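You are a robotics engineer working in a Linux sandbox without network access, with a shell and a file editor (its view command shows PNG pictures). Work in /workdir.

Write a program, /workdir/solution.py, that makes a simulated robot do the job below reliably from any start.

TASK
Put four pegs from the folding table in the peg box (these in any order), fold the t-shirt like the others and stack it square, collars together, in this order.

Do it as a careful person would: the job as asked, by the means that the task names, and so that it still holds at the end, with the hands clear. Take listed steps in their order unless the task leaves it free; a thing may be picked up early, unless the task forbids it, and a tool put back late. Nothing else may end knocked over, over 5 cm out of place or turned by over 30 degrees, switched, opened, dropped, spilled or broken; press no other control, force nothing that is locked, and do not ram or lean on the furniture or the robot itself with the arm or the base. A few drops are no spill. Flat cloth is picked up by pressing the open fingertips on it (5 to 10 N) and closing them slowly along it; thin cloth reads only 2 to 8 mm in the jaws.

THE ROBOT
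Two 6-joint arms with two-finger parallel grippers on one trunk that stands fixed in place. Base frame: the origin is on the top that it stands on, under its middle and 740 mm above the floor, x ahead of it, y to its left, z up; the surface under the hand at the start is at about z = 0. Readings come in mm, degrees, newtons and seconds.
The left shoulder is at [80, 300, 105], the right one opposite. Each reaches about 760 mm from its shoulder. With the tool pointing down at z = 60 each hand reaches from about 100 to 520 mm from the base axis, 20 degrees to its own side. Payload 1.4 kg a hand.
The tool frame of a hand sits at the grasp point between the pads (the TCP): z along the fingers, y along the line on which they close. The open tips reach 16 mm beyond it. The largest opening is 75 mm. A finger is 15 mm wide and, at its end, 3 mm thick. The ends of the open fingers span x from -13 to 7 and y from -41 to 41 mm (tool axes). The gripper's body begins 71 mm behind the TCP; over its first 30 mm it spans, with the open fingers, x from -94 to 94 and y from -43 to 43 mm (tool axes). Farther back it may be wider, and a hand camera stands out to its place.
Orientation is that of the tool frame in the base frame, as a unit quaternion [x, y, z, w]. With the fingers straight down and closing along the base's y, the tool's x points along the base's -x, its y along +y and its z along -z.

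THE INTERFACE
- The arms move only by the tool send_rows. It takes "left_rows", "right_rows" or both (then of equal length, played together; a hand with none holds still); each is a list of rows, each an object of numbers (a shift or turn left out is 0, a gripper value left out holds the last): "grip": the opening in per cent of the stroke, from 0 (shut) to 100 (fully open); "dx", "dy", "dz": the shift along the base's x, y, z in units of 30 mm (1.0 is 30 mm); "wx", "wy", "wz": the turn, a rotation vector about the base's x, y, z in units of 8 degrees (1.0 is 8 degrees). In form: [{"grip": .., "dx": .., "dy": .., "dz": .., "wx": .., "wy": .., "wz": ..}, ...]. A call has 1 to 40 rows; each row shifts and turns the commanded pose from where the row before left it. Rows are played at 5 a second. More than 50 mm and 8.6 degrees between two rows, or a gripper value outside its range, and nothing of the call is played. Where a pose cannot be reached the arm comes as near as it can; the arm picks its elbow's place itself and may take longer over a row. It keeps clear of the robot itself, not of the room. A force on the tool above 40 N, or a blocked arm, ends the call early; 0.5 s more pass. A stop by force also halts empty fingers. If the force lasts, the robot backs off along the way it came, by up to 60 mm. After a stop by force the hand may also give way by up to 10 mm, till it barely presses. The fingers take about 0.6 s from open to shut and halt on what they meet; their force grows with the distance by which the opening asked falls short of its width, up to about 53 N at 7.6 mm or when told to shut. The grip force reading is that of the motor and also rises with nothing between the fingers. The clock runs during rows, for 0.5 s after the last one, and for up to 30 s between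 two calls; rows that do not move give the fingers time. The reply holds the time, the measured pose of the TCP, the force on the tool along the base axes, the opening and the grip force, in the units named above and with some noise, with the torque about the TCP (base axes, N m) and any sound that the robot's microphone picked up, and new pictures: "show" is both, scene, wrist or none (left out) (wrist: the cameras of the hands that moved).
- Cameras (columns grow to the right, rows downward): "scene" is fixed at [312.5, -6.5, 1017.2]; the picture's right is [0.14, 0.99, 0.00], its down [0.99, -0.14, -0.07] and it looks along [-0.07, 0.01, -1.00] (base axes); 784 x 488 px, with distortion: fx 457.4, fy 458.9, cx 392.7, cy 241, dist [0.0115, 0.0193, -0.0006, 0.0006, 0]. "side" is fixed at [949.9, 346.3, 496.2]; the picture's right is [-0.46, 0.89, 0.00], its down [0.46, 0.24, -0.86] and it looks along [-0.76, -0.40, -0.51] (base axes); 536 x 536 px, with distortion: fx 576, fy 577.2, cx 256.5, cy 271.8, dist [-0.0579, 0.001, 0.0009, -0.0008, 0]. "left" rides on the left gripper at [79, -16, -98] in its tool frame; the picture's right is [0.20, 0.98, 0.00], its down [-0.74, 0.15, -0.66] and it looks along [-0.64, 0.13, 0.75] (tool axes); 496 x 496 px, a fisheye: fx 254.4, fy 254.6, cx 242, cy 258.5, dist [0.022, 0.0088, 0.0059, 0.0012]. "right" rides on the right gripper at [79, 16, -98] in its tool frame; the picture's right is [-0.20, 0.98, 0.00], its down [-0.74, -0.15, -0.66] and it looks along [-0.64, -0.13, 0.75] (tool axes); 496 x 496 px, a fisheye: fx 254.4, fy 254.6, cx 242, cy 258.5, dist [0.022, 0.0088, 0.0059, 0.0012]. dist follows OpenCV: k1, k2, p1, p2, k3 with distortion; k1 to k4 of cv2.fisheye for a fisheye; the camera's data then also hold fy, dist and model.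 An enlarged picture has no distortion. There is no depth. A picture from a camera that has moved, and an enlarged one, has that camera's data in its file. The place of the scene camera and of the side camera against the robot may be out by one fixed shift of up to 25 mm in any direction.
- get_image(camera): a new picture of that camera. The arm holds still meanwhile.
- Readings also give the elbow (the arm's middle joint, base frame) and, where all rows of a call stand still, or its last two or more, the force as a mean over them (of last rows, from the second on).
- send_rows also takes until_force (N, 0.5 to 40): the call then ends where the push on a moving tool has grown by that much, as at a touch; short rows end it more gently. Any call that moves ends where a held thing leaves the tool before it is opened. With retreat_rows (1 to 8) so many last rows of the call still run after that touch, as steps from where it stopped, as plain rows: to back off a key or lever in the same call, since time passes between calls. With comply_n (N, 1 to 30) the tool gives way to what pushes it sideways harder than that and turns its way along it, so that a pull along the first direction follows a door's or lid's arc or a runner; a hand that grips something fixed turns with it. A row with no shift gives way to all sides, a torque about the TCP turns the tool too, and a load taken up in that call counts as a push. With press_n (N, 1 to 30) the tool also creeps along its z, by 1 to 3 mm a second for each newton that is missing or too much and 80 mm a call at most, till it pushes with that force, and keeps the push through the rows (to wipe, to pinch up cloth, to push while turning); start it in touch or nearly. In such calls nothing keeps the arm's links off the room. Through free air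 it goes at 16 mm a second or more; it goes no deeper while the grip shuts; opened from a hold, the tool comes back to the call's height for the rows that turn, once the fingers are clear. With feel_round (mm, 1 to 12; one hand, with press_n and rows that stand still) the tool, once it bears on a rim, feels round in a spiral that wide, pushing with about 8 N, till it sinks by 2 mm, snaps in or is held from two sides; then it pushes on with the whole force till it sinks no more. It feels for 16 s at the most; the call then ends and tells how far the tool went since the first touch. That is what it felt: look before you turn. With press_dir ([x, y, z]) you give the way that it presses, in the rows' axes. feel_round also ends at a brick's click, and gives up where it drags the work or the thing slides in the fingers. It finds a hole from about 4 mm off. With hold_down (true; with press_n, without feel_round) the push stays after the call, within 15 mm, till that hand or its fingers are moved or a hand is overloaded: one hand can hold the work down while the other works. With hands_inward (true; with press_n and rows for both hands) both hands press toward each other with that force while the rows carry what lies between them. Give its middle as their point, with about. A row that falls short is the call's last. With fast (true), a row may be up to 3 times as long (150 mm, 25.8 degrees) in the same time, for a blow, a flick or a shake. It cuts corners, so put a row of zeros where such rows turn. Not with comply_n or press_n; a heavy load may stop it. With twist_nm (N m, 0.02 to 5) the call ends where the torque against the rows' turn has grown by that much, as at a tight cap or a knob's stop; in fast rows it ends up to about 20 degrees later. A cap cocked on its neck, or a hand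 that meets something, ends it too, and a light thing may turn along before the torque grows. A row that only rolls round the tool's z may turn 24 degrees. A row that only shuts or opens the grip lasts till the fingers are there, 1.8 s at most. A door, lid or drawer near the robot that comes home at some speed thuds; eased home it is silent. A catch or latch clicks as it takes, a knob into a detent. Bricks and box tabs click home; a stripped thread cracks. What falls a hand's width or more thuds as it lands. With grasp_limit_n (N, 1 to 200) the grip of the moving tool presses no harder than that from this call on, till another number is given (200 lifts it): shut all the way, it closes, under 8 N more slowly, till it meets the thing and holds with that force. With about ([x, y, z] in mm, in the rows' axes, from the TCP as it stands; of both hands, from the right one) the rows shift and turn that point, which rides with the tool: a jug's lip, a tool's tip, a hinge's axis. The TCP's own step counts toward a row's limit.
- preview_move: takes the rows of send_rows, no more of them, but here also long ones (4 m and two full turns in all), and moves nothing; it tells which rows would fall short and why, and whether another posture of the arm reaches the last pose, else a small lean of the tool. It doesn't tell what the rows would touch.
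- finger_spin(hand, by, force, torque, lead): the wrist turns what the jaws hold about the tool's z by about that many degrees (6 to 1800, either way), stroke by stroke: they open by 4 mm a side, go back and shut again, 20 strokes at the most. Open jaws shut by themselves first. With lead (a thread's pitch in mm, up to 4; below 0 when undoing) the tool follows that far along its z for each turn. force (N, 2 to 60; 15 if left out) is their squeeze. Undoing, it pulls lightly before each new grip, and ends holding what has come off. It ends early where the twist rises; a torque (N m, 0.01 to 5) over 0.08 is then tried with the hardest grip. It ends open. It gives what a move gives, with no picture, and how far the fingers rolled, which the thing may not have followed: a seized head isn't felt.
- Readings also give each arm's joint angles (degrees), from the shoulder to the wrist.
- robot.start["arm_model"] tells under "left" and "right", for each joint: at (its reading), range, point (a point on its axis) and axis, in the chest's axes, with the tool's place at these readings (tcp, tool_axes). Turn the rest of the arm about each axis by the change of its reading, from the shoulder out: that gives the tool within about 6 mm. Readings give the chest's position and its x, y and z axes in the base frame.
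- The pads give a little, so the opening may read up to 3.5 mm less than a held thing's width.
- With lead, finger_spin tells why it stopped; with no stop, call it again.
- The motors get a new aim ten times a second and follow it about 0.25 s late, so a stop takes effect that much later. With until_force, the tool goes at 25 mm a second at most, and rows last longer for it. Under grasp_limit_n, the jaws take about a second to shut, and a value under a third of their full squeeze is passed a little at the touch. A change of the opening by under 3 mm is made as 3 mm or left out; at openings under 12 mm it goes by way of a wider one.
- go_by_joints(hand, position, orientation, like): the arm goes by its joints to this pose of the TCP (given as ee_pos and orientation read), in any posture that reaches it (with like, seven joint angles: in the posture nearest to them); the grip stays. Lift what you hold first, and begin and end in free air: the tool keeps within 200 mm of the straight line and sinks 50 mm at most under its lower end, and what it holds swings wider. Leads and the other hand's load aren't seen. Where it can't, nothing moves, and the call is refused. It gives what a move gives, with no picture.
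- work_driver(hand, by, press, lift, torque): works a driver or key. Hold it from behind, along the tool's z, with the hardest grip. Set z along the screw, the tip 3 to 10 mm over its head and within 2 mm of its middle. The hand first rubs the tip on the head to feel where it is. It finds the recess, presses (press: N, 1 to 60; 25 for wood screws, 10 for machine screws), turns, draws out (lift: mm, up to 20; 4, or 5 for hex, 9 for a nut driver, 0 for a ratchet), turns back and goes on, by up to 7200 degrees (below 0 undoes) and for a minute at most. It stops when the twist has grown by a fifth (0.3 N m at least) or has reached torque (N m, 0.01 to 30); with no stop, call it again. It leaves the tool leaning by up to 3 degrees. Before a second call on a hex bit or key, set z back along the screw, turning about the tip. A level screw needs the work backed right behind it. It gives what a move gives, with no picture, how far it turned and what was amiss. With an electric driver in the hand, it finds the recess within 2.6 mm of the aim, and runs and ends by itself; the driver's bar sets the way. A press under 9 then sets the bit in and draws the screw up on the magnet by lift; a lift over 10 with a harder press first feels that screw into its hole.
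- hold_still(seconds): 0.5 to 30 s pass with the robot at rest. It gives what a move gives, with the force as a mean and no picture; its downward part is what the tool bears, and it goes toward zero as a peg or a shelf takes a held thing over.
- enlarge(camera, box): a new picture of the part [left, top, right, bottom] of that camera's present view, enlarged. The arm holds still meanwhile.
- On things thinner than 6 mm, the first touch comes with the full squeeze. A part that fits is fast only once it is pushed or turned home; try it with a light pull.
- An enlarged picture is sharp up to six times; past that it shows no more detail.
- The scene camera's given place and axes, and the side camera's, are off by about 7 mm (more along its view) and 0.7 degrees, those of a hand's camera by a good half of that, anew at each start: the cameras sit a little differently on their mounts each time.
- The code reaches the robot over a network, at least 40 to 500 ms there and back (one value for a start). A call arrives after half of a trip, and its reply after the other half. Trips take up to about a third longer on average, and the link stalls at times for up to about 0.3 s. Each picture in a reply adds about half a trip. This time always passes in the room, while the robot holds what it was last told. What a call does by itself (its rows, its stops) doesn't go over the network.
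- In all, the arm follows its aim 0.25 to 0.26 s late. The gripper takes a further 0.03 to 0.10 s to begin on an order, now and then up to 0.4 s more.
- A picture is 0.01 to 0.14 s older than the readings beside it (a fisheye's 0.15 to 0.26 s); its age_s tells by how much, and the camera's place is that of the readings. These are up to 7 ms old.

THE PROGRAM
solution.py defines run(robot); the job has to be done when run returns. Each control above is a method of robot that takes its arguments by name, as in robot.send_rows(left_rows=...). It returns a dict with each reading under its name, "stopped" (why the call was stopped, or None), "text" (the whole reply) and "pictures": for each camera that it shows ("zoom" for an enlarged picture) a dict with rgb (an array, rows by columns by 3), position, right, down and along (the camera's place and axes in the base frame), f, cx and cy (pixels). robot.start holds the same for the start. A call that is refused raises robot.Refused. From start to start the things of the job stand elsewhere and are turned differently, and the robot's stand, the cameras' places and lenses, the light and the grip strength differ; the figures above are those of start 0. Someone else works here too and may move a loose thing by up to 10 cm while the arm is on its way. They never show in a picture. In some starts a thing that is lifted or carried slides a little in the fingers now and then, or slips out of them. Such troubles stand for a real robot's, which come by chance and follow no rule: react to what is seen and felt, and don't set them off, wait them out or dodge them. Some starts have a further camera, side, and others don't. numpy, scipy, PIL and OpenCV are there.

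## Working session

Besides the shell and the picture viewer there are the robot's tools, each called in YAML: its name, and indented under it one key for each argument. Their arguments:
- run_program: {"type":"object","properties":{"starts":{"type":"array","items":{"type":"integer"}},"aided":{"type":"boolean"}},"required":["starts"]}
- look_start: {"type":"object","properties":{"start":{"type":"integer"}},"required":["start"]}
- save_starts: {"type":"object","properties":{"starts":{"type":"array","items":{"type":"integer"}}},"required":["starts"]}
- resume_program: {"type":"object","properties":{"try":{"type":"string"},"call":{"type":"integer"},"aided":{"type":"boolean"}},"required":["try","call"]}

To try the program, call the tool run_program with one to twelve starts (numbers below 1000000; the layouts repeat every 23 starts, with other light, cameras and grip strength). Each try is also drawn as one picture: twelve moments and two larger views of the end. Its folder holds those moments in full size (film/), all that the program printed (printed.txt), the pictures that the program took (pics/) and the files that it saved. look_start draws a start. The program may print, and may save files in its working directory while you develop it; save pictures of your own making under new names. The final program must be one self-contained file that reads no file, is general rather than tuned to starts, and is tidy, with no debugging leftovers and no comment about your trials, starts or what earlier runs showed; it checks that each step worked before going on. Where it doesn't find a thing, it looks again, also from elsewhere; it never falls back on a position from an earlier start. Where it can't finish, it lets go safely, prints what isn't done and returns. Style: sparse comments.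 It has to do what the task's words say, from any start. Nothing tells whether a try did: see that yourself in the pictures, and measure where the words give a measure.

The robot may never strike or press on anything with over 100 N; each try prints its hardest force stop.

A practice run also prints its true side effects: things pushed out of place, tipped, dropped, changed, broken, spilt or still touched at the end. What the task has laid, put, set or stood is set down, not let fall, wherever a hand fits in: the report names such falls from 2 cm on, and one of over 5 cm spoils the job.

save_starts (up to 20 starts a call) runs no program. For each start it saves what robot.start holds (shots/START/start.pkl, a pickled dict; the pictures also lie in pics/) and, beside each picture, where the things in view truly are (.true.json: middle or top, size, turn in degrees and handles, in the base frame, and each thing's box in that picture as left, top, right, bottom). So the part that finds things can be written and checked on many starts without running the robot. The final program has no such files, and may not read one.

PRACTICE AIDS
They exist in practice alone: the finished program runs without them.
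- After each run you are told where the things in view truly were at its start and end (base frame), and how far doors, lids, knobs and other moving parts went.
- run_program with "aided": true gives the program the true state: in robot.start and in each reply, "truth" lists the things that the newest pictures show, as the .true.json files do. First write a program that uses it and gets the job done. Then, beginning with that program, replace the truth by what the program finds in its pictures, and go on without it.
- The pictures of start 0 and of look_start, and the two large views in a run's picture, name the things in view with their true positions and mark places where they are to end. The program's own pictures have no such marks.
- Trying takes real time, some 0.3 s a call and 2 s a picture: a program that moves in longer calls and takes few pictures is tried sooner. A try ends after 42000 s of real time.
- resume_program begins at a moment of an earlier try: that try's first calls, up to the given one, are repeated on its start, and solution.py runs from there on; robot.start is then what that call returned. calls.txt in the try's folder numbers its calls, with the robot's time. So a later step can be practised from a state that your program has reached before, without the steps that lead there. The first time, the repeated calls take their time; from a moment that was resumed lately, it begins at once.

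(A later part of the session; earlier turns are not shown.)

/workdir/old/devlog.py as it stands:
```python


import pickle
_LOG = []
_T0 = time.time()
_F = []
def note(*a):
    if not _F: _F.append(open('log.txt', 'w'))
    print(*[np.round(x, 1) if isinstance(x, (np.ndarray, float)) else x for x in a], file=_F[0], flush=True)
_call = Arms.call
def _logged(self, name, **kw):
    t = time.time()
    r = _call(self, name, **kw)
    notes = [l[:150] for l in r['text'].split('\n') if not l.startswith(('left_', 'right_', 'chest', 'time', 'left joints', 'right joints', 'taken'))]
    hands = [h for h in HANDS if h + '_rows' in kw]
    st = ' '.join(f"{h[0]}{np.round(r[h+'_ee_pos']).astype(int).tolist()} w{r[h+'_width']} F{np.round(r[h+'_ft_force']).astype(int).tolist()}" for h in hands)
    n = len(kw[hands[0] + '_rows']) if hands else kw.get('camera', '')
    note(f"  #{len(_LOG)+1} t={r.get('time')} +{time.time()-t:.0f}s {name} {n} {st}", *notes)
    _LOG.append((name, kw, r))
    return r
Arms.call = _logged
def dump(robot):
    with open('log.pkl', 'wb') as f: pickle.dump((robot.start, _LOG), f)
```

```bash
cd /workdir; cat src/e_pegs.py
```

```text
SURVEY_POSES = ((230, 100, -50), (420, 130, 30), (330, 240, -10), (330, -110, -100), (490, 110, -85), (210, -50, -45),
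                (300, 40, -70), (380, 200, -60), (260, 160, -100))
PEG_SLOTS = ((23, 0, 7), (-23, 0, 7), (0, 0, 9), (0, 28, 23))
SEARCH_SPOTS = ((300, -200), (300, 200), (500, 0), (200, 0), (500, -350), (500, 350), (250, -450), (680, -100))


class Bench:
    """The table as the robot knows it: calibration, the pile, and the work with pegs and box."""

    def __init__(self, rig):
        self.rig = rig
        self.limits = self.table = None
        self.pile = None
        self.box = self.box_home = None

    def look(self, region=None):
        self.rig.park()
        return self.rig.scene_view(region)

    def survey(self):
        """Relates both arms to the scene camera by the wood grain, then measures the pile."""
        rig = self.rig
        scene = self.look()
        self.mark_table([scene])
        reference, known = scene.grain()
        shots, glances = [], []
        for hand in HANDS:
            matched = 0
            for i, (x, y, yaw) in enumerate(SURVEY_POSES):
                if i >= 6 and matched >= 4:
                    break
                rig.travel({hand: waypoint((x, y * SIDE[hand]), 160, yaw * SIDE[hand])}, opening=0, rest=1)
                glances.append((hand, rig.reading(hand), rig.wrist_view(hand)))
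                matches = match_grain(glances[-1][2], reference, known & self.table)
                note('grain', hand, i, None if matches is None else len(matches[0]))  # dev
                if matches is not None:
                    shots.append((*glances[-1], matches))
                    matched += 1
            rig.park()
        rig.scene_error = adjust(scene, shots, rig.arms, rig.homes)
        note('calibration', rig.scene_error, rig.arms['left'].errors, rig.arms['right'].errors)  # dev
        for hand in HANDS:
            rig.sync(hand, rig.sent[hand])
        views = [scene.moved(rig.scene_error)] + [view.on_arm(rig.arms[h], *reading) for h, reading, view in glances]
        self.mark_table(views)
        self.measure_pile(views)

    def mark_table(self, views):
        self.limits = find_table(views)
        self.table = ((GRID > self.limits[0]) & (GRID < self.limits[1])).all(-1)
        note('table', self.limits.ravel())  # dev

    def measure_pile(self, views):
        masks = [pile_mask(view, self.table)[0] for view in views]
        spots = [GRID[m].mean(0) for m in sorted(masks, key=lambda m: abs(m.sum() - 10000))[:2] if m.sum() > 400]
        for spot in spots + [np.array(s, float) for s in SEARCH_SPOTS]:
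            for radius in (150, 180, 210):
                view = self.rig.peek(spot, radius)
                if view is None:
                    break
                pile = find_pile(view, self.table)
                note('pile', spot, pile)  # dev
                if pile and dist(pile[0], spot) < 45 and 150 < pile[3] < pile[2] < 300:
                    self.pile = pile
                    return
                mask = pile_mask(view, self.table)[0]
                if mask.sum() < 1500:
                    break
                spot = GRID[mask].mean(0)

    def search(self, finder):
        """What a finder makes of the scene picture or, failing that, of wrist pictures round the table."""
        found = finder(self.look())
        for spot in SEARCH_SPOTS:
            if found or not sample(self.table, np.array([spot], float))[0]:
                continue
            view = self.rig.peek(np.array(spot, float), 170)
            found = view and finder(view)
        return found

    def locate_box(self, guess=None):
        box = self.search(lambda view: find_box(view, self.table, guess))
        if not box:
            raise Failed('the peg box was not found')
        return box

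    def loose_pegs(self, view, box):
        taken = filled(rectangle(*box, *BOX[:2])) | ~grown(self.table, -30)
        for arm in self.rig.arms.values():
            taken |= filled(rectangle(arm.base + (0, 130 * arm.side), 0, 130, 380))
        if self.pile:
            taken |= grown(filled(rectangle(*self.pile)), 12)
        return [peg for peg in find_pegs(view, self.table) if sample(taken, peg[0][None])[0] < 0.5]

    def stow_pegs(self):
        stowed, tries, box = 0, [], None
        for _ in range(14):
            view = self.look()
            box = find_box(view, self.table, box) or self.locate_box()
            pegs = self.loose_pegs(view, box)
            note('pegs', stowed, box, pegs)  # dev
            if not pegs and stowed >= 4:
                return
            pegs = pegs or self.search(lambda v: self.loose_pegs(v, box))
            if not pegs:
                break
            peg = min(pegs, key=lambda p: dist(p[0], box[0]) + 500 * sum(dist(p[0], t) < 20 for t in tries))
            earlier = sum(dist(peg[0], t) < 20 for t in tries)
            tries.append(peg[0])
            stowed += self.stow(peg, box, PEG_SLOTS[min(stowed, 3)], view, earlier)
        if stowed < 4:
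            raise Failed(f'only {stowed} of the four pegs are in the box')

    def grips(self, hand, p, closing, opening, height, tilts=(0,)):
        """(cost, waypoint) of the ways to stand the fingertips at a height over p, closing along a heading."""
        arm, found = self.rig.arms[hand], []
        for yaw, lean, tilt in itertools.product(arm.yaws(p, closing), range(-36, 37, 6), tilts):
            w = waypoint(p, 0, yaw, lean * way(yaw) + tilt * way(yaw + 90))
            w[2] = height + tip_drop(w, opening)
            if arm.margin(w) > 4 and arm.margin(raised(w, w[2] + 25)) > 2:
                found.append((abs(lean) + 2.5 * abs(tilt) + 0.03 * abs(yaw - arm.radial(p)) + 0.01 * arm.span(p), w))
        return sorted(found, key=lambda option: option[0])

    def carried(self, hand, pick, start, goal, rise):
        """Waypoints that bring a thing, held at pick, from the pose start to the pose goal or its half turn."""
        arm, found = self.rig.arms[hand], []
        for turn in wrap(goal[1] - start[1], 180) + np.array([0, -180, 180]):
            w = raised(moved(pick, start, (goal[0], start[1] + turn)), pick[2] + rise)
            if abs(w[3] - arm.radial(w)) < 114 and arm.margin(w) > 4:
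                found.append(w)
        return found

    def plan_peg(self, peg, goals, skip):
        """Hand, pick and place for the first of the goals that the arms can serve."""
        refused = set()
        for (goal, rise), shift in itertools.product(goals, (0, 24, -24)):
            picks = [(cost, hand, pick) for hand in HANDS for cost, pick in
                     self.grips(hand, peg[0] + shift * way(peg[1]), peg[1] + 90, 36, 2, (0, 7, -7, 14, -14))]
            options = [(cost + 0.02 * abs(place[3] - pick[3]), hand, pick, place) for cost, hand, pick in picks
                       if (hand, *pick) not in refused for place in self.carried(hand, pick, peg, goal, rise)]
            options.sort(key=lambda option: option[0])
            for _, hand, pick, place in options[2 * skip:][:10]:
                inward = pick - np.r_[9 * unit(pick[:2] - self.rig.arms[hand].base), 4, 0, 0, 0]
                path = [raised(pick, 90), inward, pick, raised(pick, 90), raised(place, 90), place]
                if self.rig.can_follow({hand: path}):
                    return hand, pick, place, goal
                if not self.rig.can_follow({hand: path[:3]}):
                    refused.add((hand, *pick))
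        return None

    def stow(self, peg, box, slot, view, skip):
        """Brings a peg into the box, or to a free spot that both hands reach. Returns whether it is in the box."""
        rig = self.rig

        def seat(box):
            return box[0] + slot[0] * way(box[1] + 90), box[1] + slot[1]

        _, red, blue, seen = tints(view, 0.0, self.table)
        taken = ~seen | (np.abs(red) > 0.2)
        for centre, yaw in find_pegs(view, self.table):
            taken |= filled(rectangle(centre, yaw, 90, 30))
        room = ndimage.distance_transform_edt(~grown(grown(taken, -3), 3)) * CELL
        free = GRID.reshape(-1, 2)[np.argmax(np.minimum(room, 90) - 0.15 * np.linalg.norm(GRID - (280, 0), axis=-1))]
        goals = [(seat(box), slot[2])] + [((free, yaw), 1) for yaw in (0, 60, 120)]
        plan = self.plan_peg(peg, goals, skip) or self.plan_peg(peg, goals, 0)
        note('plan', plan)  # dev
        if plan is None:
            return False
        hand, pick, place, goal = plan
        to_box = goal is goals[0][0]
        rig.travel({hand: raised(pick, 85)}, opening=38, rest=1)
        others = [p[0] for p in find_pegs(view, self.table) if dist(p[0], peg[0]) > 5]
        close = [p[0] - peg[0] for p in find_pegs(rig.wrist_view(hand), self.table)
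                 if dist(p[0], peg[0]) < 130 and all(dist(p[0], other) > 20 for other in others)]
        note('hover', close)  # dev
        if close and min(map(np.linalg.norm, close)) > 14 and not skip:
            return False
        rig.move({hand: raised(pick, 45)}, speed=150)
        rig.move({hand: raised(pick, pick[2] - 7)}, speed=45, rest=1)
        note('touch', rig.pos(hand) - pick[:3])  # dev
        if rig.pos(hand)[2] > pick[2] + 9:
            rig.move({hand: raised(pick, 85)})
            return False
        rig.move({hand: raised(pick, rig.pos(hand)[2] + 1)}, speed=45)
        rig.jaws(hand, 0)
        if not 8 < rig.width(hand) < 24:
            rig.jaws(hand, 38)
            return False
        heap = grown(shirt_mask(view, self.table, 50.0), 60)
        way_over = np.array(rig.arms[hand].route(pick, place, 0))[:, :2]
        height = 145 if sample(heap, np.linspace(way_over[:-1], way_over[1:], 6)).any() else 85
        rig.move({hand: rig.arms[hand].route(pick, place, height) + [raised(place, 85)]}, rest=1)
        if to_box and rig.width(hand) > 8:
            now = find_box(rig.wrist_view(hand), self.table, box)
            note('box', now and (now[0] - box[0], wrap(now[1] - box[1], 180)))  # dev
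            if now and (dist(now[0], box[0]) > 9 or abs(wrap(now[1] - box[1], 180)) > 8):
                box = self.locate_box()
                options = self.carried(hand, pick, peg, seat(box), slot[2])
                to_box = bool(options)
                place = options[0] if options else raised(pick, pick[2] + 1)
                rig.travel({hand: raised(place, 85)}, rest=1)
        if rig.width(hand) < 8:
            return False
        rig.move({hand: raised(place, 62)}, speed=120)
        seated = rig.move({hand: place}, speed=50, rest=1)
        held, sunk = rig.width(hand), rig.pos(hand)[2] - place[2]
        note('place', seated, held, sunk)  # dev
        rig.jaws(hand, held + 7)
        rig.move({hand: rig.here(hand, 80)}, speed=150)
        return to_box and held > 8

    def plan_drag(self, stations):
        """Hand and waypoints that drag the box by a wall through poses (centre, yaw)."""
        box, options = self.box, []
        for hand, side in itertools.product(HANDS, (0, 90, 180, 270)):
            arm = self.rig.arms[hand]
            wall = box[0] + way(box[1] + side) * (BOX[side % 180 // 90] / 2 - 4)
            for cost, pick in self.grips(hand, wall, box[1] + side, 8, 24, (0, 6, -6)):
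                path = [pick] + [moved(pick, box, station) for station in stations]
                if all(arm.margin(w) > 4 and abs(w[3] - arm.radial(w)) < 114 for w in path):
                    options.append((cost + 10 * (side % 180 > 0), hand, path))
        options.sort(key=lambda option: option[0])
        for _, hand, path in options[:20]:
            if self.rig.can_follow({hand: [raised(path[0], 95)] + path + [raised(path[-1], 95)]}):
                return hand, path, stations[-1]
        return None

    def drag_box(self, hand, path, goal):
        rig = self.rig
        rig.park([OTHER[hand]])
        rig.travel({hand: raised(path[0], 95)}, opening=26, rest=1)
        now = find_box(rig.wrist_view(hand), self.table, self.box)
        note('box', now, self.box)  # dev
        if now and dist(now[0], self.box[0]) > 12:
            self.box = now
            return
        if rig.move({hand: [raised(path[0], 68), path[0]]}, speed=90, rest=1):
            rig.jaws(hand, 0, grasp_limit_n=25)
            if 2 < rig.width(hand) < 15 and rig.move({hand: path[1:]}, speed=130, rest=1):
                self.box = goal
            rig.jaws(hand, 22, grasp_limit_n=200)
        rig.move({hand: rig.here(hand, 95)}, speed=150, rest=1)
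        self.box = find_box(rig.wrist_view(hand), self.table, self.box) or self.locate_box(self.box)

    def slide_box(self, goal):
        """Brings the box to a pose; near the trunk it goes straight in and out."""
        for _ in range(6):
            centre, yaw = self.box
            note('slide', self.box, goal)  # dev
            if dist(centre, goal[0]) < 18 and abs(yaw - goal[1]) < 10:
                return
            leave = enter = []
            if dist(centre, goal[0]) > 45:
                leave = [(np.array([190.0, centre[1]]), yaw)] if centre[0] < 170 else []
                enter = [(goal[0] + (140, 0), goal[1])] if goal[0][0] < 100 else []
            halfway = np.array([280.0, (centre[1] + goal[0][1]) / 2]), (yaw + goal[1]) / 2
            plan = self.plan_drag(leave + enter + [goal]) or self.plan_drag(leave + [halfway])
            if plan is None:
                return
            self.drag_box(*plan)

    def clear_box(self):
        """Slides the box beside the trunk, to make room for the shirt."""
        self.box = self.box_home = self.locate_box()
        x = max(self.limits[0, 0], -45) + BOX[0] / 2 + 6
        for side in math.copysign(1, self.box[0][1]) * np.array([1, -1]):
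            self.slide_box((np.array([x, 124 * side]), self.box[1] - wrap(self.box[1], 180)))
            if self.box[0][0] < 70:
                return
        raise Failed('the peg box could not be moved out of the way')

    def restore_box(self):
        if self.box_home:
            self.slide_box(self.box_home)
            if dist(self.box[0], self.box_home[0]) > 40 or abs(self.box[1] - self.box_home[1]) > 25:
                raise Failed('the peg box is not back in its place')
```

```bash
cd /workdir; cat src/f_shirt.py src/g_cloth.py
```

```text
HALF_SHIRT = np.array([(0, 155), (255, 162), (250, 190), (320, 250), (365, 162), (400, 55), (388, 30), (384, 0)], float)
SHIRT = np.vstack([HALF_SHIRT, HALF_SHIRT[-2::-1] * (1, -1)])
SHIRT_LENGTH = 400.0


class Frame:
    """Coordinates along a heading (s) and to the left of it (u)."""

    def __init__(self, origin, head):
        self.origin, self.head = np.array(origin, float), head
        self.axes = np.array([way(head), way(head + 90)])

    def __call__(self, *su):
        return self.origin + np.squeeze(su) @ self.axes

    def of(self, points):
        return (points - self.origin) @ self.axes.T


def blue_in(view, table, z=4.0):
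    rgb, seen = view.plan(z)
    r, g, b = cv2.split(rgb)
    return grown(grown(seen & table & (b > 1.2 * r) & (b > 1.05 * g), -2), 2), seen


def shirt_mask(view, table, z=4.0):
    return ndimage.binary_fill_holes(largest(blue_in(view, table, z)[0]))


def outline(mask, tolerance=0.0):
    contour = max(cv2.findContours(mask.astype(np.uint8), cv2.RETR_EXTERNAL, cv2.CHAIN_APPROX_NONE)[0], key=len)
    return place_of((cv2.approxPolyDP(contour, tolerance / CELL, True) if tolerance else contour)[:, 0, ::-1])


def depth_in(mask):
    """Distance from the mask's edge, negative outside."""
    inner, outer = (cv2.distanceTransform(m.astype(np.uint8), cv2.DIST_L2, 5) for m in (mask, ~mask))
    return CELL * np.where(mask, inner - 0.5, 0.5 - outer)


def along(corners, step=10.0):
    return np.vstack([np.linspace(a, b, max(2, int(dist(a, b) / step))) for a, b in zip(corners, corners[1:])])


def inward(mask, point):
    points = GRID[mask]
    return unit(points[np.linalg.norm(points - point, axis=1) < 45].mean(0) - point)


def loose_end(mask):
    """The point of a heap that sticks out most."""
    rim = outline(mask)
    thin = sample(cv2.GaussianBlur(mask.astype(np.float32), (0, 0), 14), rim)
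    return rim[np.argmax(np.linalg.norm(rim - GRID[mask].mean(0), axis=1) - 300 * thin)]


def find_hem(mask):
    """Frame in the middle of the hem, heading for the collar, and the hem's corners; None if no hem shows."""
    depth, found = depth_in(mask), []
    for left, right in itertools.permutations(outline(mask, 6), 2):
        half = dist(left, right) / 2
        if 120 < half < 170:
            hem = Frame((left + right) / 2, heading(left - right) - 90)
            misfit = sample(depth, hem(along([(110, half), (0, half), (0, -half), (110, -half)])))
            if sample(depth, hem([(70, 0)] * 2))[0] > 40:
                found.append((np.sqrt(np.mean(misfit ** 2)) + 0.12 * abs(half - 153), hem, left, right))
    best = min(found, key=lambda option: option[0], default=None)
    note('hem', best and (best[0], best[1].origin, best[1].head, dist(*best[2:])))  # dev
    return best[1:] if best and best[0] < 10 else None


def register(mask, frame, half_width=(-200, 200)):
    """The frame moved so that the shirt's pattern, as far as it lies within half_width, fits the outline."""
    pattern = along(np.vstack([SHIRT[-1:], SHIRT]))
    pattern = pattern[(pattern[:, 1] > half_width[0]) & (pattern[:, 1] < half_width[1])]
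    pattern = pattern[(pattern[:, 0] < 220) | (np.abs(pattern[:, 1]) < 110)]
    depth = depth_in(mask)
    fit = optimize.least_squares(lambda x: sample(depth, Frame(frame.origin + x[:2] - 100, frame.head + (x[2] - 100) / 3)(pattern)),
                                 np.full(3, 100.0), diff_step=0.01, loss='soft_l1', f_scale=3).x - 100
    return Frame(frame.origin + fit[:2], frame.head + fit[2] / 3)


def flaws(mask, hem):
    """How far the outline falls short of the spread shirt's body, and how far it sticks out at hem and collar."""
    body = along(np.array([(345, 140), (365, 140), (400, 55), (384, 0), (400, -55), (365, -140), (345, -140)], float))
    sides = along(np.array([(225, 160), (3, 152), (3, -152), (225, -160)], float))
    s = hem.of(outline(mask))[:, 0]
    return -sample(depth_in(mask), hem(np.vstack([body, sides]))).min(), max(-s.min(), s.max() - SHIRT_LENGTH)


JAW = 35.0
TURNS = (0, 20, -20, 40, -40, 65, -65, 90)


class Spoilt(Exception):
    """A move with the cloth went wrong; the shirt has to be looked at anew."""


class Cloth:
    """Seeing, pinching and laying the shirt."""

    def __init__(self, bench):
        self.bench, self.rig = bench, bench.rig
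        self.frame = self.choose_frame()
        self.misses = 0

    def choose_frame(self):
        """Where the spread shirt lies clear of pile, table edge and trunk, and within reach of both hands."""
        bench, arms = self.bench, self.rig.arms
        free = bench.table & ~filled(rectangle(*bench.pile)) & (GRID[..., 0] > 105)
        room = depth_in(free)
        seen = View(self.rig.robot.start['pictures']['scene']).moved(self.rig.scene_error).plan()[1].astype(np.float32)
        shirt, swept = along(SHIRT, 30), along(np.array([(70, 240), (400, 200), (440, 0), (400, -200), (70, -240)], float), 30)

        def cost(frame):
            excess = [2 * (20 - sample(room, frame(shirt)).min()), -sample(room, frame(swept)).min()]
            for hand, arm in arms.items():
                side = SIDE[hand]
                across = frame(15, -140 * side)
                pole = abs(arm.base @ way(heading(across - arm.base) + 90))
                excess += [1.5 * (182 - arm.span(frame(15, 140 * side))), 0.4 * (arm.span(across) - 490), 2 * (130 - pole),
                           0.4 * (arm.span(frame(320, -50 * side)) - 570), 0.7 * (arm.span(frame(450, 140 * side)) - 610)]
            return np.sum(np.maximum(excess, 0) ** 2) + 3 * abs(frame.head) + 600 * (1 - sample(seen, frame(shirt)).mean())

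        frames = [Frame((x, y), head) for x in range(140, 261, 12) for y in range(-160, 81, 12) for head in range(-40, 41, 5)]
        best = min(frames, key=cost)
        note('frame', best.origin, best.head, cost(best))  # dev
        return best

    def see(self):
        """The shirt's mask on the table, pieced together from as many pictures as it takes."""
        view = self.bench.look(self.frame([(-50, -300), (-50, 300), (470, 300), (470, -300)]))
        cloth, known = np.zeros((2, *GRID.shape[:2]), bool)
        spots = [np.array(spot, float) for spot in SEARCH_SPOTS]
        for attempt in range(10):
            if view is not None:
                blue, seen = blue_in(view, self.bench.table)
                seen = grown(seen, -4)
                cloth |= blue & seen & ~known
                known |= seen
            mask = ndimage.binary_fill_holes(largest(cloth))
            cut = grown(mask, 6) & ~known & self.bench.table
            if mask.sum() > 3000 and (cut.sum() < 15 or attempt > 4):
                note('mask', np.packbits(mask))  # dev
                return mask
            if attempt == 0:
                view = self.rig.scene_view()
            else:
                view = self.rig.peek(GRID[largest(cut)].mean(0) if mask.sum() > 500 and cut.any() else spots.pop(0), 130)
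        raise Failed('the t-shirt was not found')

    def pinches(self, hand, p, closing, strictness=0.3):
        """(cost, waypoint) of the ways to pinch at p, closing as nearly as may be along a heading."""
        options = [(0.6 * cost + strictness * abs(turn), w) for turn in TURNS
                   for cost, w in self.bench.grips(hand, p, closing + turn, JAW, 0, (0, 6, -6, 12, -12))[:4]]
        return sorted(options, key=lambda option: option[0])

    def tip_pinches(self, hand, mask, tip):
        into = inward(mask, tip)
        return self.pinches(hand, tip + (18 + 4 * self.misses) * into, heading(into))

    def choose(self, options, onward=lambda grips: {h: [] for h in grips}):
        """The cheapest of the hands' pinches that can be made together and carried on; None if there is none."""
        sets = sorted(itertools.product(*(o[:14] for o in options.values())), key=lambda both: sum(o[0] for o in both))
        refused = {hand: [] for hand in options}
        previews = 0
        for both in sets:
            grips = {hand: w for hand, (_, w) in zip(options, both)}
            if any(w is other for h, w in grips.items() for other in refused[h]):
                continue
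            paths = {h: [raised(w, 80), w] + onward(grips)[h] for h, w in grips.items()}
            if self.rig.can_follow(paths):
                return grips
            for hand in grips:
                if not self.rig.can_follow({hand: paths[hand][:2]}):
                    refused[hand].append(grips[hand])
            previews += 1
            if previews > 20:
                break
        return None

    def pinch(self, grips, creep=None):
        """Presses the open fingertips on the cloth and closes them slowly, shifting by creep meanwhile."""
        rig = self.rig
        note('pinch', grips)  # dev
        rig.park([hand for hand in HANDS if hand not in grips])
        rig.travel({h: raised(w, 85) for h, w in grips.items()}, opening=JAW)
        rig.move({h: [raised(w, w[2] + 24), raised(w, w[2] - 9 - 2 * self.misses)] for h, w in grips.items()}, speed=[150, 58])
        lacking = {h: np.clip(8 - (rig.pos(h)[2] - rig.aim[h][2]), 0, 8) for h in grips}
        note('lacking', lacking)  # dev
        rig.play({h: [rig.here(h, rig.aim[h][2] - lacking[h] + wiggle, share * creep[h] if creep else (0, 0))
                      for share, wiggle in ((0, -1.2), (0.3, 0), (0.55, -1.2), (0.8, 0), (1, -1.2))] for h in grips},
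                 {1: 27, 2: 19, 3: 12, 4: 0})
        if not self.holding(grips):
            self.misses = min(self.misses + 1, 3)
            self.let_go(grips)
            raise Spoilt('a pinch came up empty')
        self.misses = 0

    def holding(self, hands):
        return all(self.rig.width(hand) > 1.0 for hand in hands)

    def let_go(self, hands, shifts=None):
        rig = self.rig
        rig.move({h: [rig.here(h, None, shifts[h] if shifts else (0, 0)), rig.here(h, rig.aim[h][2] + 20, shifts[h] if shifts else (0, 0)),
                      rig.here(h, 140)] for h in hands}, speed=[20, 60, 300], opening=[26, None, None])

    def carry(self, paths, speed=230.0, **options):
        """Moves the held cloth; after a slip or a stop it is laid down."""
        if self.rig.move(paths, speed, **options) and self.holding(paths):
            return
        note('carry failed', self.rig.last['text'][:200])  # dev
        held = [hand for hand in paths if self.holding([hand])]
        for hand in paths:
            if hand not in held[:1]:
                if hand in held:
                    self.rig.move({h: self.rig.here(h, 40) for h in held}, speed=150)
                self.let_go([hand])
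                self.rig.park([hand])
        if held and self.rig.aim[held[0]][2] > 60:
            self.rig.move({held[0]: self.over(held[0], self.frame(200, 0), 30)}, speed=150)
        if held:
            self.let_go(held[:1])
        raise Spoilt('the cloth slipped or the arm was stopped')

    def over(self, hand, p, z, yaw=None):
        az = self.rig.arms[hand].radial(p)
        return waypoint(p, z, az if yaw is None else az + np.clip(yaw - az, -95, 95))

    def lay_line(self, mask, tip):
        """Lifts the shirt by a tip and lays it out long, with that tip on the right."""
        options = {hand: self.tip_pinches(hand, mask, tip) for hand in HANDS}
        hands = sorted((h for h in HANDS if options[h]), key=lambda h: options[h][0][0])
        grips = next(filter(None, (self.choose({hand: options[hand]}) for hand in hands)), None)
        if grips is None:
            raise Spoilt('the tip is out of reach')
        self.pinch(grips)
        hand, = grips
        start, end = self.frame([(30, 190), (320, -235)] if hand == 'right' else [(320, 220), (70, -210)])
        self.carry({hand: [self.rig.here(hand, 130), self.over(hand, (grips[hand][:2] * 3 + start) / 4, 400), self.over(hand, start, 560)]}, 320)
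        self.carry({hand: [self.over(hand, start, 520), self.over(hand, end + 0.06 * (start - end), 50), self.over(hand, end, 24)]}, [230, 230, 110])
        self.let_go([hand])
        return [end]

    def lay_pair(self, mask, tips, drop):
        """Hangs the shirt taut from two tips and lays it toward the trunk; drop is the length that hangs down."""
        rig, frame = self.rig, self.frame
        tips = dict(zip(HANDS, sorted(tips, key=lambda tip: -frame.of(tip)[1])))
        grips = self.choose({hand: self.tip_pinches(hand, mask, tip) for hand, tip in tips.items()})
        if grips is None:
            raise Spoilt('the tips are out of reach')
        span = grips['left'][:2] - grips['right'][:2]
        gap, turn = float(np.linalg.norm(span)) - 10, wrap(frame.head + 90 - heading(span))

        def both(s, z):
            return {h: self.over(h, frame(s, SIDE[h] * gap / 2), z, grips[h][3] + turn) for h in HANDS}

        def path(*stations):
            return {h: [both(*station)[h] for station in stations] for h in HANDS}

        self.pinch(grips)
        self.carry({h: [rig.here(h, 120), both(270, drop + 60)[h]] for h in HANDS}, 300)
        slack = gap - dist(rig.pos('left'), rig.pos('right'))
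        widest, step = (300, 12) if drop > 380 else (480, 24)
        while gap + step < widest:
            gap += step
            self.carry(both(270, drop + 60))
            lag = gap - dist(rig.pos('left'), rig.pos('right')) - slack
            note('stretch', gap, lag, slack)  # dev
            if lag > 7:
                gap -= lag
                break
        near = next(s for s in range(15, 200, 5) if all(rig.arms[h].span(w) > 182 for h, w in both(s, 0).items()))
        far = next(s for s in range(int(near + drop + 90), 200, -5)
                   if all(rig.arms[h].fitted(w) is not None for h, w in both(s, drop + 25).items()))
        note('lay', gap, near, far)  # dev
        self.carry(path((far, drop + 25), (near + 45, 50), (near, 22)), [260, 230, 110])
        self.let_go(HANDS)
        return [w[:2] for w in both(near, 0).values()]

    def next_tips(self, mask, held):
        """The point that hung lowest, and the former hold farther from it."""
        rim = outline(mask)
        if len(held) == 1:
            new = rim[np.argmax(np.linalg.norm(rim - held[0], axis=1))]
        else:
            new = rim[np.argmax(self.frame.of(rim)[:, 0])]
        old = max(held, key=lambda p: dist(p, new))
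        offsets = np.linalg.norm(rim - old, axis=1)
        close = rim[offsets < offsets.min() + 35]
        return new, close[np.argmax(np.linalg.norm(close - new, axis=1))]

    def front_up(self, hem):
        return False

    def spread(self):
        """Opens the shirt out on its front, with the collar away from the trunk. Returns its mask and hem frame."""
        held, pairs = [], 0
        for attempt in range(11):
            mask = self.see()
            hem = find_hem(mask)
            try:
                if hem:
                    fit = register(mask, hem[0])
                    short, excess = flaws(mask, fit)
                    note('open', short, excess, fit.origin, fit.head)  # dev
                    placed = dist(fit.origin, self.frame.origin) < 45 and abs(wrap(fit.head - self.frame.head)) < 12
                    if placed and short < 30 + 4 * attempt and excess < 25 + 4 * attempt and not self.front_up(fit):
                        return mask, fit
                    held, pairs = self.lay_pair(mask, hem[1:], SHIRT_LENGTH), 0
                elif held and pairs < 4:
                    held, pairs = self.lay_pair(mask, self.next_tips(mask, held), 335), pairs + 1
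                else:
                    held, pairs = self.lay_line(mask, loose_end(mask)), 0
            except Spoilt as trouble:
                note('spoilt', trouble)  # dev
                if not self.misses:
                    held = []
        raise Failed('the t-shirt could not be spread out')
```

```bash
cd /workdir; cat src/h_fold.py src/i_pile.py src/j_stack.py src/devlog.py src/exp7.py
```

```text
def closing_way(w, toward):
    """The level direction in which the jaws close, on the side of a given direction."""
    line = unit(attitude(w)[:2, 1])
    return line * math.copysign(1, line @ toward)


class Folder(Cloth):
    """Folds the spread shirt like those on the pile and stacks it."""

    def turn_over(self, options, line, insides, thickness):
        """Carries a flap across a fold line, given as a frame that heads the way the flap goes."""
        def creep(grips):
            return {h: (JAW / 2 - 2) * closing_way(w, insides[h]) for h, w in grips.items()}

        def arcs(grips):
            paths = {}
            for hand, w in grips.items():
                s, u = line.of(w[:2] + creep(grips)[hand])
                paths[hand] = [waypoint(line(s * math.cos(a) - thickness * a / math.pi, u),
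                                        w[2] + (14 - 0.62 * s) * math.sin(a) + (thickness + 4) * a / math.pi, w[3], w[4:])
                               for a in np.radians((30, 65, 100, 135, 160, 180))]
                end = self.rig.arms[hand].within(paths[hand][-1])
                paths[hand][-1] = raised(end, thickness + 4 + tip_drop(end, 26))
            return paths

        grips = self.choose(options, arcs)
        if grips is None:
            raise Spoilt('the flap is out of reach')
        paths = arcs(grips)
        self.pinch(grips, creep(grips))
        self.carry(paths, [130, 190, 190, 190, 150, 90], rest=1)
        note('turned', {h: self.rig.pos(h) - p[-1][:3] for h, p in paths.items()})  # dev
        self.let_go(paths, {h: 9 * closing_way(w, line.axes[0]) for h, w in grips.items()})

    def fold_side(self, mask, hem, hand, half_width):
        side, rim = SIDE[hand], outline(mask)
        s, u = hem.of(rim).T * [[1], [side]]
        sleeve = rim[np.argmax(np.where(s > 230, u - 0.15 * np.abs(s - 320), -999))]
        into = inward(mask, sleeve)
        corner = hem.of(rim[np.argmax(u - s)])
        across, inset = hem.head - 90 * side, 17 + 4 * self.misses
        options = {hand: self.pinches(hand, sleeve + (inset + 2) * into, across, 0.6),
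                   OTHER[hand]: self.pinches(OTHER[hand], hem(corner + (18, -inset * side)), across, 0.6)}
        insides = {hand: into, OTHER[hand]: way(hem.head - 60 * side)}
        self.turn_over(options, Frame(hem(0, side * half_width), across), insides, 6)

    def end_pinches(self, mask, strip, end):
        """Pinches for both corners of the far (end 1) or near (end -1) end of a strip; the hands lean apart."""
        s, u = strip.of(outline(mask)).T * [[end], [1]]
        middle, options = np.mean(np.percentile(u[s > s.max() - 130], (3, 97))), {}
        for hand in HANDS:
            offset, options[hand] = middle + 64 * SIDE[hand], []
            p = strip(end * (s[np.abs(u - offset) < 8].max() - 16 - 4 * self.misses), offset)
            for turn, lean, tilt in itertools.product(range(0, 61, 10), range(18, 39, 5), (0, 5, 10)):
                yaw = strip.head - (90 - turn) * SIDE[hand]
                w = waypoint(p, 0, yaw, lean * way(yaw) + tilt * way(yaw + 90 * SIDE[hand]))
                w[2] = tip_drop(w, JAW)
                if self.rig.arms[hand].margin(w) > 4:
                    options[hand].append((0.5 * turn + 0.6 * abs(lean - 27) + 2.5 * tilt, w))
            options[hand].sort(key=lambda option: option[0])
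        return options

    def fold_end(self, mask, strip, end, line):
        across = Frame(strip(line, 0), strip.head + 90 * (1 + end))
        self.turn_over(self.end_pinches(mask, strip, end), across, dict.fromkeys(HANDS, across.axes[0]), 12)

    def fold_sides(self):
        _, _, length, width = self.bench.pile
        mask, hem = self.spread()
        self.fold_side(mask, hem, 'left', width / 2 + 4)
        mask = self.see()
        hem = register(mask, hem, (-200, 60))
        s, u = hem.of(outline(mask)).T
        edge = np.median(u[(s > 40) & (s < 340) & (u > 0)])
        note('left folded', hem.origin, hem.head, edge, u.max())  # dev
        self.fold_side(mask, hem, 'right', width / 2 + 4 - np.clip(edge - width / 2, -12, 12) / 2)
        mask = self.see()
        centre, yaw, long, wide = measure_packet(mask)
        note('strip', centre, yaw, long, wide)  # dev
        yaw = hem.head + wrap(yaw - hem.head, 180)
        return mask, Frame(centre - long / 2 * way(yaw), yaw), long


GRIPPER = np.array([(x, y, z) for x in (-94, -40, 15) for y in (-43, 43) for z in (-71, -101)]
                   + [(x, y, z) for x in (-20, 9) for y in (-12, 12) for z in (-25, -45)], float)
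CAMERA = np.array([79.0, -16, -98]) + 17 * np.vstack([np.eye(3), -np.eye(3)])


def fingertip(p, yaw, lean):
    """The waypoint that has the fingertips at p, low against the pile's bottom shirt."""
    w = waypoint(p, 0, yaw, lean)
    w[:3] = at(p, 11) - 13 * attitude(w)[:, 2]
    return w


class Pile:
    """The pile of folded shirts, which is slid into reach of both hands and back. Its frame heads for the fold."""

    def __init__(self, bench):
        self.bench, self.rig = bench, bench.rig
        centre, collar, self.length, self.width = bench.pile
        self.home = self.frame = Frame(centre, wrap(collar + 180))
        self.top = PILE_TOP
        self.cloth = np.zeros(GRID.shape[:2], bool)

    def views(self):
        yield self.bench.look()
        for radius in (150, 200):
            view = self.rig.peek(self.frame.origin, radius)
            if view is not None:
                yield view

    def locate(self, before=None):
        for view in self.views():
            mask = pile_mask(view, self.bench.table)[0]
            if self.top > PILE_TOP:
                mask = shirt_mask(view, self.bench.table, PILE_TOP + 6)
            if mask.sum() > 6000 and (grown(mask, 6) & ~view.plan(PILE_TOP)[1]).sum() < 60:
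                centre, yaw, length, width = measure_packet(mask)
                note('pile at', centre, yaw, length, width, self.frame)  # dev
                if dist((length, width), (self.length, self.width)) < 45:
                    guess = min((self.frame, before or self.frame), key=lambda frame: dist(frame.origin, centre)).head
                    self.frame = Frame(centre, guess + wrap(yaw - guess, 90 if self.top > PILE_TOP else 180))
                    return

    def clearance(self, hand, w, frame):
        """How far the gripper's body stays off the table, the cloth on it and the pile."""
        points = w[:3] + np.vstack([GRIPPER, CAMERA * (1, SIDE[hand], 1)]) @ attitude(w).T
        beside = (np.abs(frame.of(points[:, :2])) - (self.length / 2 + 5, self.width / 2 + 5)).max(1)
        i, j = cell_of(points).astype(int).T
        return min((points[:, 2] - 20 * self.cloth[i, j]).min(), np.maximum(beside, points[:, 2] - self.top).min())

    def pusher(self, hand, contacts, frames):
        """(cost, path) of the ways to lead both fingertips through contacts, which head the way of the push."""
        arm, found = self.rig.arms[hand], []
        leans = sorted((abs(lean - 15) + 2.5 * abs(tilt), lean, tilt) for lean in range(-25, 46, 5) for tilt in (0, 6, -6, 12, -12))
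        for yaw in arm.yaws(contacts[0].origin, contacts[0].head + 90):
            path = []
            for contact, frame in zip(contacts, frames):
                ways = ((cost, fingertip(contact.origin, yaw + contact.head - contacts[0].head, (lean, tilt) @ contact.axes))
                        for cost, lean, tilt in leans)
                path.append(next(((cost, w) for cost, w in ways if arm.margin(w) > 3.5 and self.clearance(hand, w, frame) > -6), None))
            if None not in path:
                found.append((max(cost for cost, _ in path), hand, [w for _, w in path]))
        return found

    def push(self, direction, length, turn):
        """Pushes the pile along one of its axes, as far as one hand can."""
        rig, start = self.rig, self.frame
        back = (self.width if direction % 180 else self.length) / 2 + 7
        for share in (1, 0.75, 0.5, 0.3):
            frames = [Frame(start.origin + k * length * way(start.head + direction + k * turn / 2), start.head + k * turn)
                      for k in share * np.array([0, 0, 0.33, 0.67, 1, 1])]
            contacts = [Frame(f.origin - (back + gap) * way(f.head + direction), f.head + direction)
                        for f, gap in zip(frames, (26, 0, 0, 0, 0, 20))]
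            for _, hand, path in sorted((o for h in HANDS for o in self.pusher(h, contacts, frames)), key=lambda o: o[0]):
                if rig.can_follow({hand: [raised(path[0], 110)] + path}):
                    note('push', hand, direction, length, turn, share, path[1], path[-2])  # dev
                    rig.park([OTHER[hand]])
                    rig.travel({hand: raised(path[0], 110)}, opening=60)
                    if rig.move({hand: [raised(path[0], path[0][2] + 25)] + path}, speed=[150, 60, 70, 110, 110, 110, 110]):
                        self.frame = frames[-1]
                    rig.move({hand: rig.here(hand, 150)})
                    return True
        return False

    def clamp(self, hand, frames, gaps):
        """The path of one shut hand at its end of the pile, at gaps from it."""
        arm, found = self.rig.arms[hand], []
        end = SIDE[hand] * math.copysign(1, frames[0].axes[0][1])
        across = -45 * math.copysign(1, frames[0].axes[1][0])

        def best(frame, gap, roll):
            p = frame(end * (self.length / 2 + 9 + gap), across)
            az, options = arm.radial(p), []
            for swing in (0, 20, 40, 55):
                toward = az + np.clip(wrap(frame.head + 90 * (1 + end) - az), -swing, swing)
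                ways = (fingertip(p, toward + roll, lean * way(toward)) for lean in range(22, 75, 4))
                w = next((w for w in ways if arm.margin(w) > 3.5), None)
                if w is not None:
                    options.append((min(self.clearance(hand, w, frame), 12) + 0.02 * swing, w))
            return max(options, key=lambda option: option[0], default=(-99, None))

        for roll in range(-90, 91, 30):
            path = [best(frame, gap, roll) for frame, gap in zip(frames, gaps)]
            found.append((min(score for score, _ in path) - 0.01 * abs(roll), [w for _, w in path]))
        return [path for score, path in sorted(found, key=lambda option: -option[0]) if score > -12]

    def squeeze(self, goal):
        """Takes the pile between both hands and slides it to a frame."""
        rig, start = self.rig, self.frame
        frames = [Frame(start.origin + k * (goal.origin - start.origin), start.head + k * (goal.head - start.head))
                  for k in (0, 0, 0.25, 0.5, 0.75, 1, 1)]
        for both in itertools.product(*(self.clamp(h, frames, (26, -14, -14, -14, -14, -14, 22))[:3] for h in HANDS)):
            paths = dict(zip(HANDS, both))
            if rig.can_follow({h: [raised(p[0], 110)] + p for h, p in paths.items()}):
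                note('squeeze', start, goal, {h: (p[1], p[-2]) for h, p in paths.items()})  # dev
                rig.travel({h: raised(p[0], 110) for h, p in paths.items()}, opening=0)
                rig.move({h: [raised(p[0], p[0][2] + 25), p[0]] for h, p in paths.items()}, speed=[150, 60], rest=1)
                lift = {h: np.r_[0, 0, np.clip(p[0][2] - rig.pos(h)[2], -8, 8), 0, 0, 0] for h, p in paths.items()}
                paths = {h: [w + lift[h] for w in p] for h, p in paths.items()}
                rig.move({h: p[1] for h, p in paths.items()}, speed=60, rest=1)
                note('lag', lift, {h: rig.pos(h) - rig.aim[h][:3] for h in HANDS})  # dev
                if rig.move({h: p[2:] for h, p in paths.items()}, speed=100):
                    self.frame = goal
                rig.move({h: rig.here(h, 150) for h in HANDS})
                return True
        return False

    def slide(self, goal, slack, order=(0, 1)):
        """Returns whether the pile has come within slack of a frame."""
        for _ in range(6):
            before = self.frame
            offset, turn = before.of(goal.origin), wrap(goal.head - before.head)
            if np.linalg.norm(offset) < slack and abs(turn) < 12:
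                return True
            if abs(wrap(self.home.head, 180)) > 45 and (abs(turn) > 12 or goal.origin[0] < self.frame.origin[0] - slack):
                worked = self.squeeze(goal)
            else:
                axis = next((a for a in order if abs(offset[a]) > 0.6 * slack), np.argmax(np.abs(offset)))
                length = abs(offset[axis])
                worked = self.push(90 * axis + 180 * (offset[axis] < 0), length, np.clip(turn, -0.12 * length, 0.12 * length))
            if not worked:
                return False
            self.locate(before)
        return False


class Stacker(Folder):
    """Brings the folded shirt onto the pile."""

    def __init__(self, bench):
        super().__init__(bench)
        self.pile = Pile(bench)

    def packet(self, mask, head):
        """Frame in the middle of the folded shirt, heading for the fold, with its length and width."""
        yaw = head + wrap(measure_packet(mask)[1] - head, 90)
        low, high = np.percentile(Frame((0, 0), yaw).of(GRID[mask]), (0.3, 99.7), axis=0)
        return Frame(Frame((0, 0), yaw)((low + high) / 2), yaw), *(high - low + CELL)

    def course(self, grips, packet, long, goal, top, hang):
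        """The hands' paths from the pinch to the packet's place at a goal frame."""
        def station(frame, s, z):
            shifted = frame(s - long / 2 + 16, 0), frame.head
            return {h: raised(moved(w, (packet.origin, packet.head), shifted), z) for h, w in grips.items()}

        end = long / 2 - 30
        if hang:
            stations = [(packet, end + 5, 55), (packet, end + 20, 170), (packet, end + 20, long + 55), (goal, -long / 2 - 20, long + top + 15),
                        (goal, -long / 2 - 15, long + top - 25), (goal, -10, top + 105), (goal, end - 25, top + 45), (goal, end, top + 25)]
        else:
            stations = [(packet, end + 10, 50), (goal, -long / 2 - 25, top + 40), (goal, -40, top + 36), (goal, end, top + 27)]
        return {h: [station(*s)[h] for s in stations] for h in grips}

    def landing(self, options, packet, long, wide):
        """The nearest pose of the pile at which both hands can lay the packet on it."""
        pile, start = self.pile, self.pile.frame
        if abs(wrap(start.head, 180)) < 45:
            frames = [Frame(start(0, -shift * math.copysign(1, start.origin[1])), start.head) for shift in range(0, 400, 15)]
        else:
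            frames = [Frame((x, y), head) for x in range(460, 620, 20) for y in range(-140, 100, 20) for head in range(-70, -20, 10)]
        room = depth_in(self.bench.table & ~pile.cloth)
        grips = {hand: options[hand][0][1] for hand in HANDS}
        for frame in sorted(frames, key=lambda f: dist(f.origin, start.origin) + 2 * abs(f.head - start.head)):
            corners = rectangle(frame.origin, frame.head, pile.length, pile.width)
            paths = self.course(grips, packet, long, frame, PILE_TOP, True)
            if sample(room, along(np.vstack([corners, corners[:1]]))).min() > 30 \
                    and all(self.rig.arms[h].span(w) < 665 and self.rig.arms[h].fitted(w) is not None for h, p in paths.items() for w in p) \
                    and self.rig.can_follow(paths):
                return frame
        raise Failed('the pile cannot be brought into reach')

    def transfer(self, options, packet, long, goal, top, hang):
        grips = self.choose(options, lambda g: self.course(g, packet, long, goal, top, hang))
        if grips is None:
            raise Spoilt('the pile is out of reach')
        paths = self.course(grips, packet, long, goal, top, hang)
        self.pinch(grips, {h: 14 * closing_way(w, -packet.axes[0]) for h, w in grips.items()})
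        if hang:
            self.carry({h: p[:4] for h, p in paths.items()}, [130, 200, 220, 200])
            self.rig.call('get_image', camera='side' if 'side' in self.rig.robot.start['pictures'] else 'scene')  # dev
            self.carry({h: p[4:] for h, p in paths.items()}, [120, 170, 150, 90], rest=1)
        else:
            self.carry(paths, [100, 130, 130, 120], rest=1)
        note('laid', {h: self.rig.pos(h) - p[-1][:3] for h, p in paths.items()})  # dev
        self.let_go(grips, {h: 9 * closing_way(self.rig.aim[h], goal.axes[0]) for h in grips})


import pickle, time
_LOG = []
_F = []
def _fmt(x):
    if isinstance(x, np.ndarray): return np.round(x, 1).tolist()
    if isinstance(x, (float, np.floating)): return round(float(x), 2)
    if isinstance(x, (list, tuple)): return [_fmt(y) for y in x]
    if isinstance(x, Frame): return _fmt([x.origin, x.head])
    if isinstance(x, dict): return {k: _fmt(y) for k, y in x.items()}
    return x
def note(*a):
    if not _F: _F.append(open('log.txt', 'w'))
    print(*(['mask'] if a[0] == 'mask' else [_fmt(x) for x in a]), file=_F[0], flush=True)
    if not str(a[0]).startswith('  #'): _LOG.append(('note', tuple(repr(x) if isinstance(x, (Exception, Frame)) else x for x in a), {}))
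_call = Rig.call
_N = [0]
def _logged(self, name, **kw):
    t = time.time()
    r = _call(self, name, **kw)
    _N[0] += 1
    notes = [l[:170] for l in r['text'].split('\n') if not l.startswith(('left_', 'right_', 'chest', 'time', 'left joints', 'right joints', 'taken', 'stops so far'))]
    hands = [h for h in HANDS if h + '_rows' in kw and h + '_ee_pos' in r]
    st = ' '.join(f"{h[0]}{np.round(self.pos(h)).astype(int).tolist()} w{r[h+'_width']} F{np.round(r[h+'_ft_force']).astype(int).tolist()}" for h in hands)
    n = len(kw[hands[0] + '_rows']) if hands else kw.get('camera', '')
    note(f"  #{_N[0]} t={r.get('time')} +{time.time()-t:.0f}s {name} {n} {st}", *notes)
    for x in r.get('truth') or []:
        if x['name'] == 'blue t-shirt' and name != 'preview_move' and r.get('pictures'): note('  # shirt', np.array(x['own_corners']).astype(int).tolist(), x['neck'], x['lies_open'])
    _LOG.append((name, kw, dict(r, call=_N[0], errors={h: self.arms[h].errors.copy() for h in HANDS}, scene_error=self.scene_error.copy(), aim={h: self.aim[h].copy() for h in HANDS},
                 reading={h: self.reading(h) for h in HANDS}, widths={h: self.width(h) for h in HANDS})))
    return r
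Rig.call = _logged
def dump(robot):
    with open('log.pkl', 'wb') as f: pickle.dump((robot.start, _LOG), f)

def truth_now(rig):
    T={}
    for e in _LOG[::-1]:
        if e[0] in('get_image','enlarge'):
            for t in e[2].get('truth') or []: T.setdefault(t['name'],t)
            break
    return T
def record(c,tag,p=None,radius=150):
    rig=c.rig
    if p is not None: rig.peek(np.array(p,float),radius)
    T=truth_now(rig)
    note('TRUTH',tag,_N[0],[(n[:10],t['centre'],t.get('size'),t.get('yaw')) for n,t in T.items() if 'shirt' in n])
def single(c,mask,pk,long):
    s,u=pk.of(outline(mask)).T; p=pk(s[np.abs(u)<8].max()-16,0); G=c.pile.frame
    hand='left' if G.origin[1]>100 else 'right'
    return {hand:[(k,w) for k,w in c.pinches(hand,p,pk.head,1.0) if abs(w[3]+G.head-pk.head-c.rig.arms[hand].radial(G.origin))<112]}
def run(robot):
    T0=time.time()
    try:
        rig=Rig(robot); B=Bench(rig); B.survey()
        try: B.stow_pegs(); B.clear_box()
        except Failed as e: note('FAILED',e); print(e)
        c=Stacker(B); P=c.pile; short=P.home.origin[0]>620
        key=min(VARIANTS,key=lambda k:dist(k,P.home.origin)); var=VARIANTS[key]; note('VARIANT',var,time.time()-T0)
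        c.front_up=lambda hem:(record(c,'open',hem(360,0),70),False)[1]
        see=c.see
        def timed():
            if time.time()-T0>2.0*3600: raise Failed('time')
            return see()
        c.see=timed
        try:
            for attempt in range(2):
                try:
                    mask,strip,long=c.fold_sides(); record(c,'strip',strip(300,0),150)
                    c.fold_end(mask,strip,1,long-P.length); break
                except Spoilt as e: note('SPOILT',e)
            else: raise Failed('folds')
            c.see=see; mask=c.see(); pk,long,wide=c.packet(mask,strip.head); note('packet',pk,long,wide,time.time()-T0); record(c,'packet',pk.origin)
            P.cloth=grown(mask,10); P.locate()
            if var=='one': opts=single(c,mask,pk,long)
            else:
                opts=c.end_pinches(mask,pk,1)
                goal=c.landing(opts,pk,long,wide) if var=='H' else Frame(pk(long/2,0)+150*way((pk.head+P.frame.head)/2)+(0,20),P.frame.head) if not short else Frame(pk(long/2,0)+175*way(-20),-40)
                note('landing',goal); note('slid',P.slide(goal,25),P.frame); record(c,'slid')
            for attempt in range(2):
                try: c.transfer(opts,pk,long,P.frame,PILE_TOP,var!='D'); break
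                except Spoilt as e:
                    note('SPOILT',e)
                    if not c.misses: break
            record(c,'stacked',P.frame.origin); P.top=62; P.cloth[:]=False; P.locate()
        except Failed as e:
            note('FAILED',e); print(e)
            if short: note('slid',P.slide(Frame((560,-40),-50),25),P.frame); record(c,'slid')
        if dist(P.frame.origin,P.home.origin)>30 or abs(P.frame.head-P.home.head)>12:
            if short: note('back1',P.slide(Frame(P.home(0,-90),P.home.head),30),P.frame)
            note('back',P.slide(P.home,25,(1,0)),P.frame); record(c,'back',P.frame.origin)
        B.restore_box(); B.look(); note('END',time.time()-T0)
    except Exception as e:
        import traceback; note(traceback.format_exc()); print(repr(e)[:100])
    finally: dump(robot)
VARIANTS={(452,347):'one',(358,371):'H',(491,451):'H',(424,407):'D',(416,447):'one',(460,422):'H',(363,375):'D',(314,374):'one',(681,-121):'H',(710,-77):'D',(691,-65):'one',(720,-133):'H'}
```

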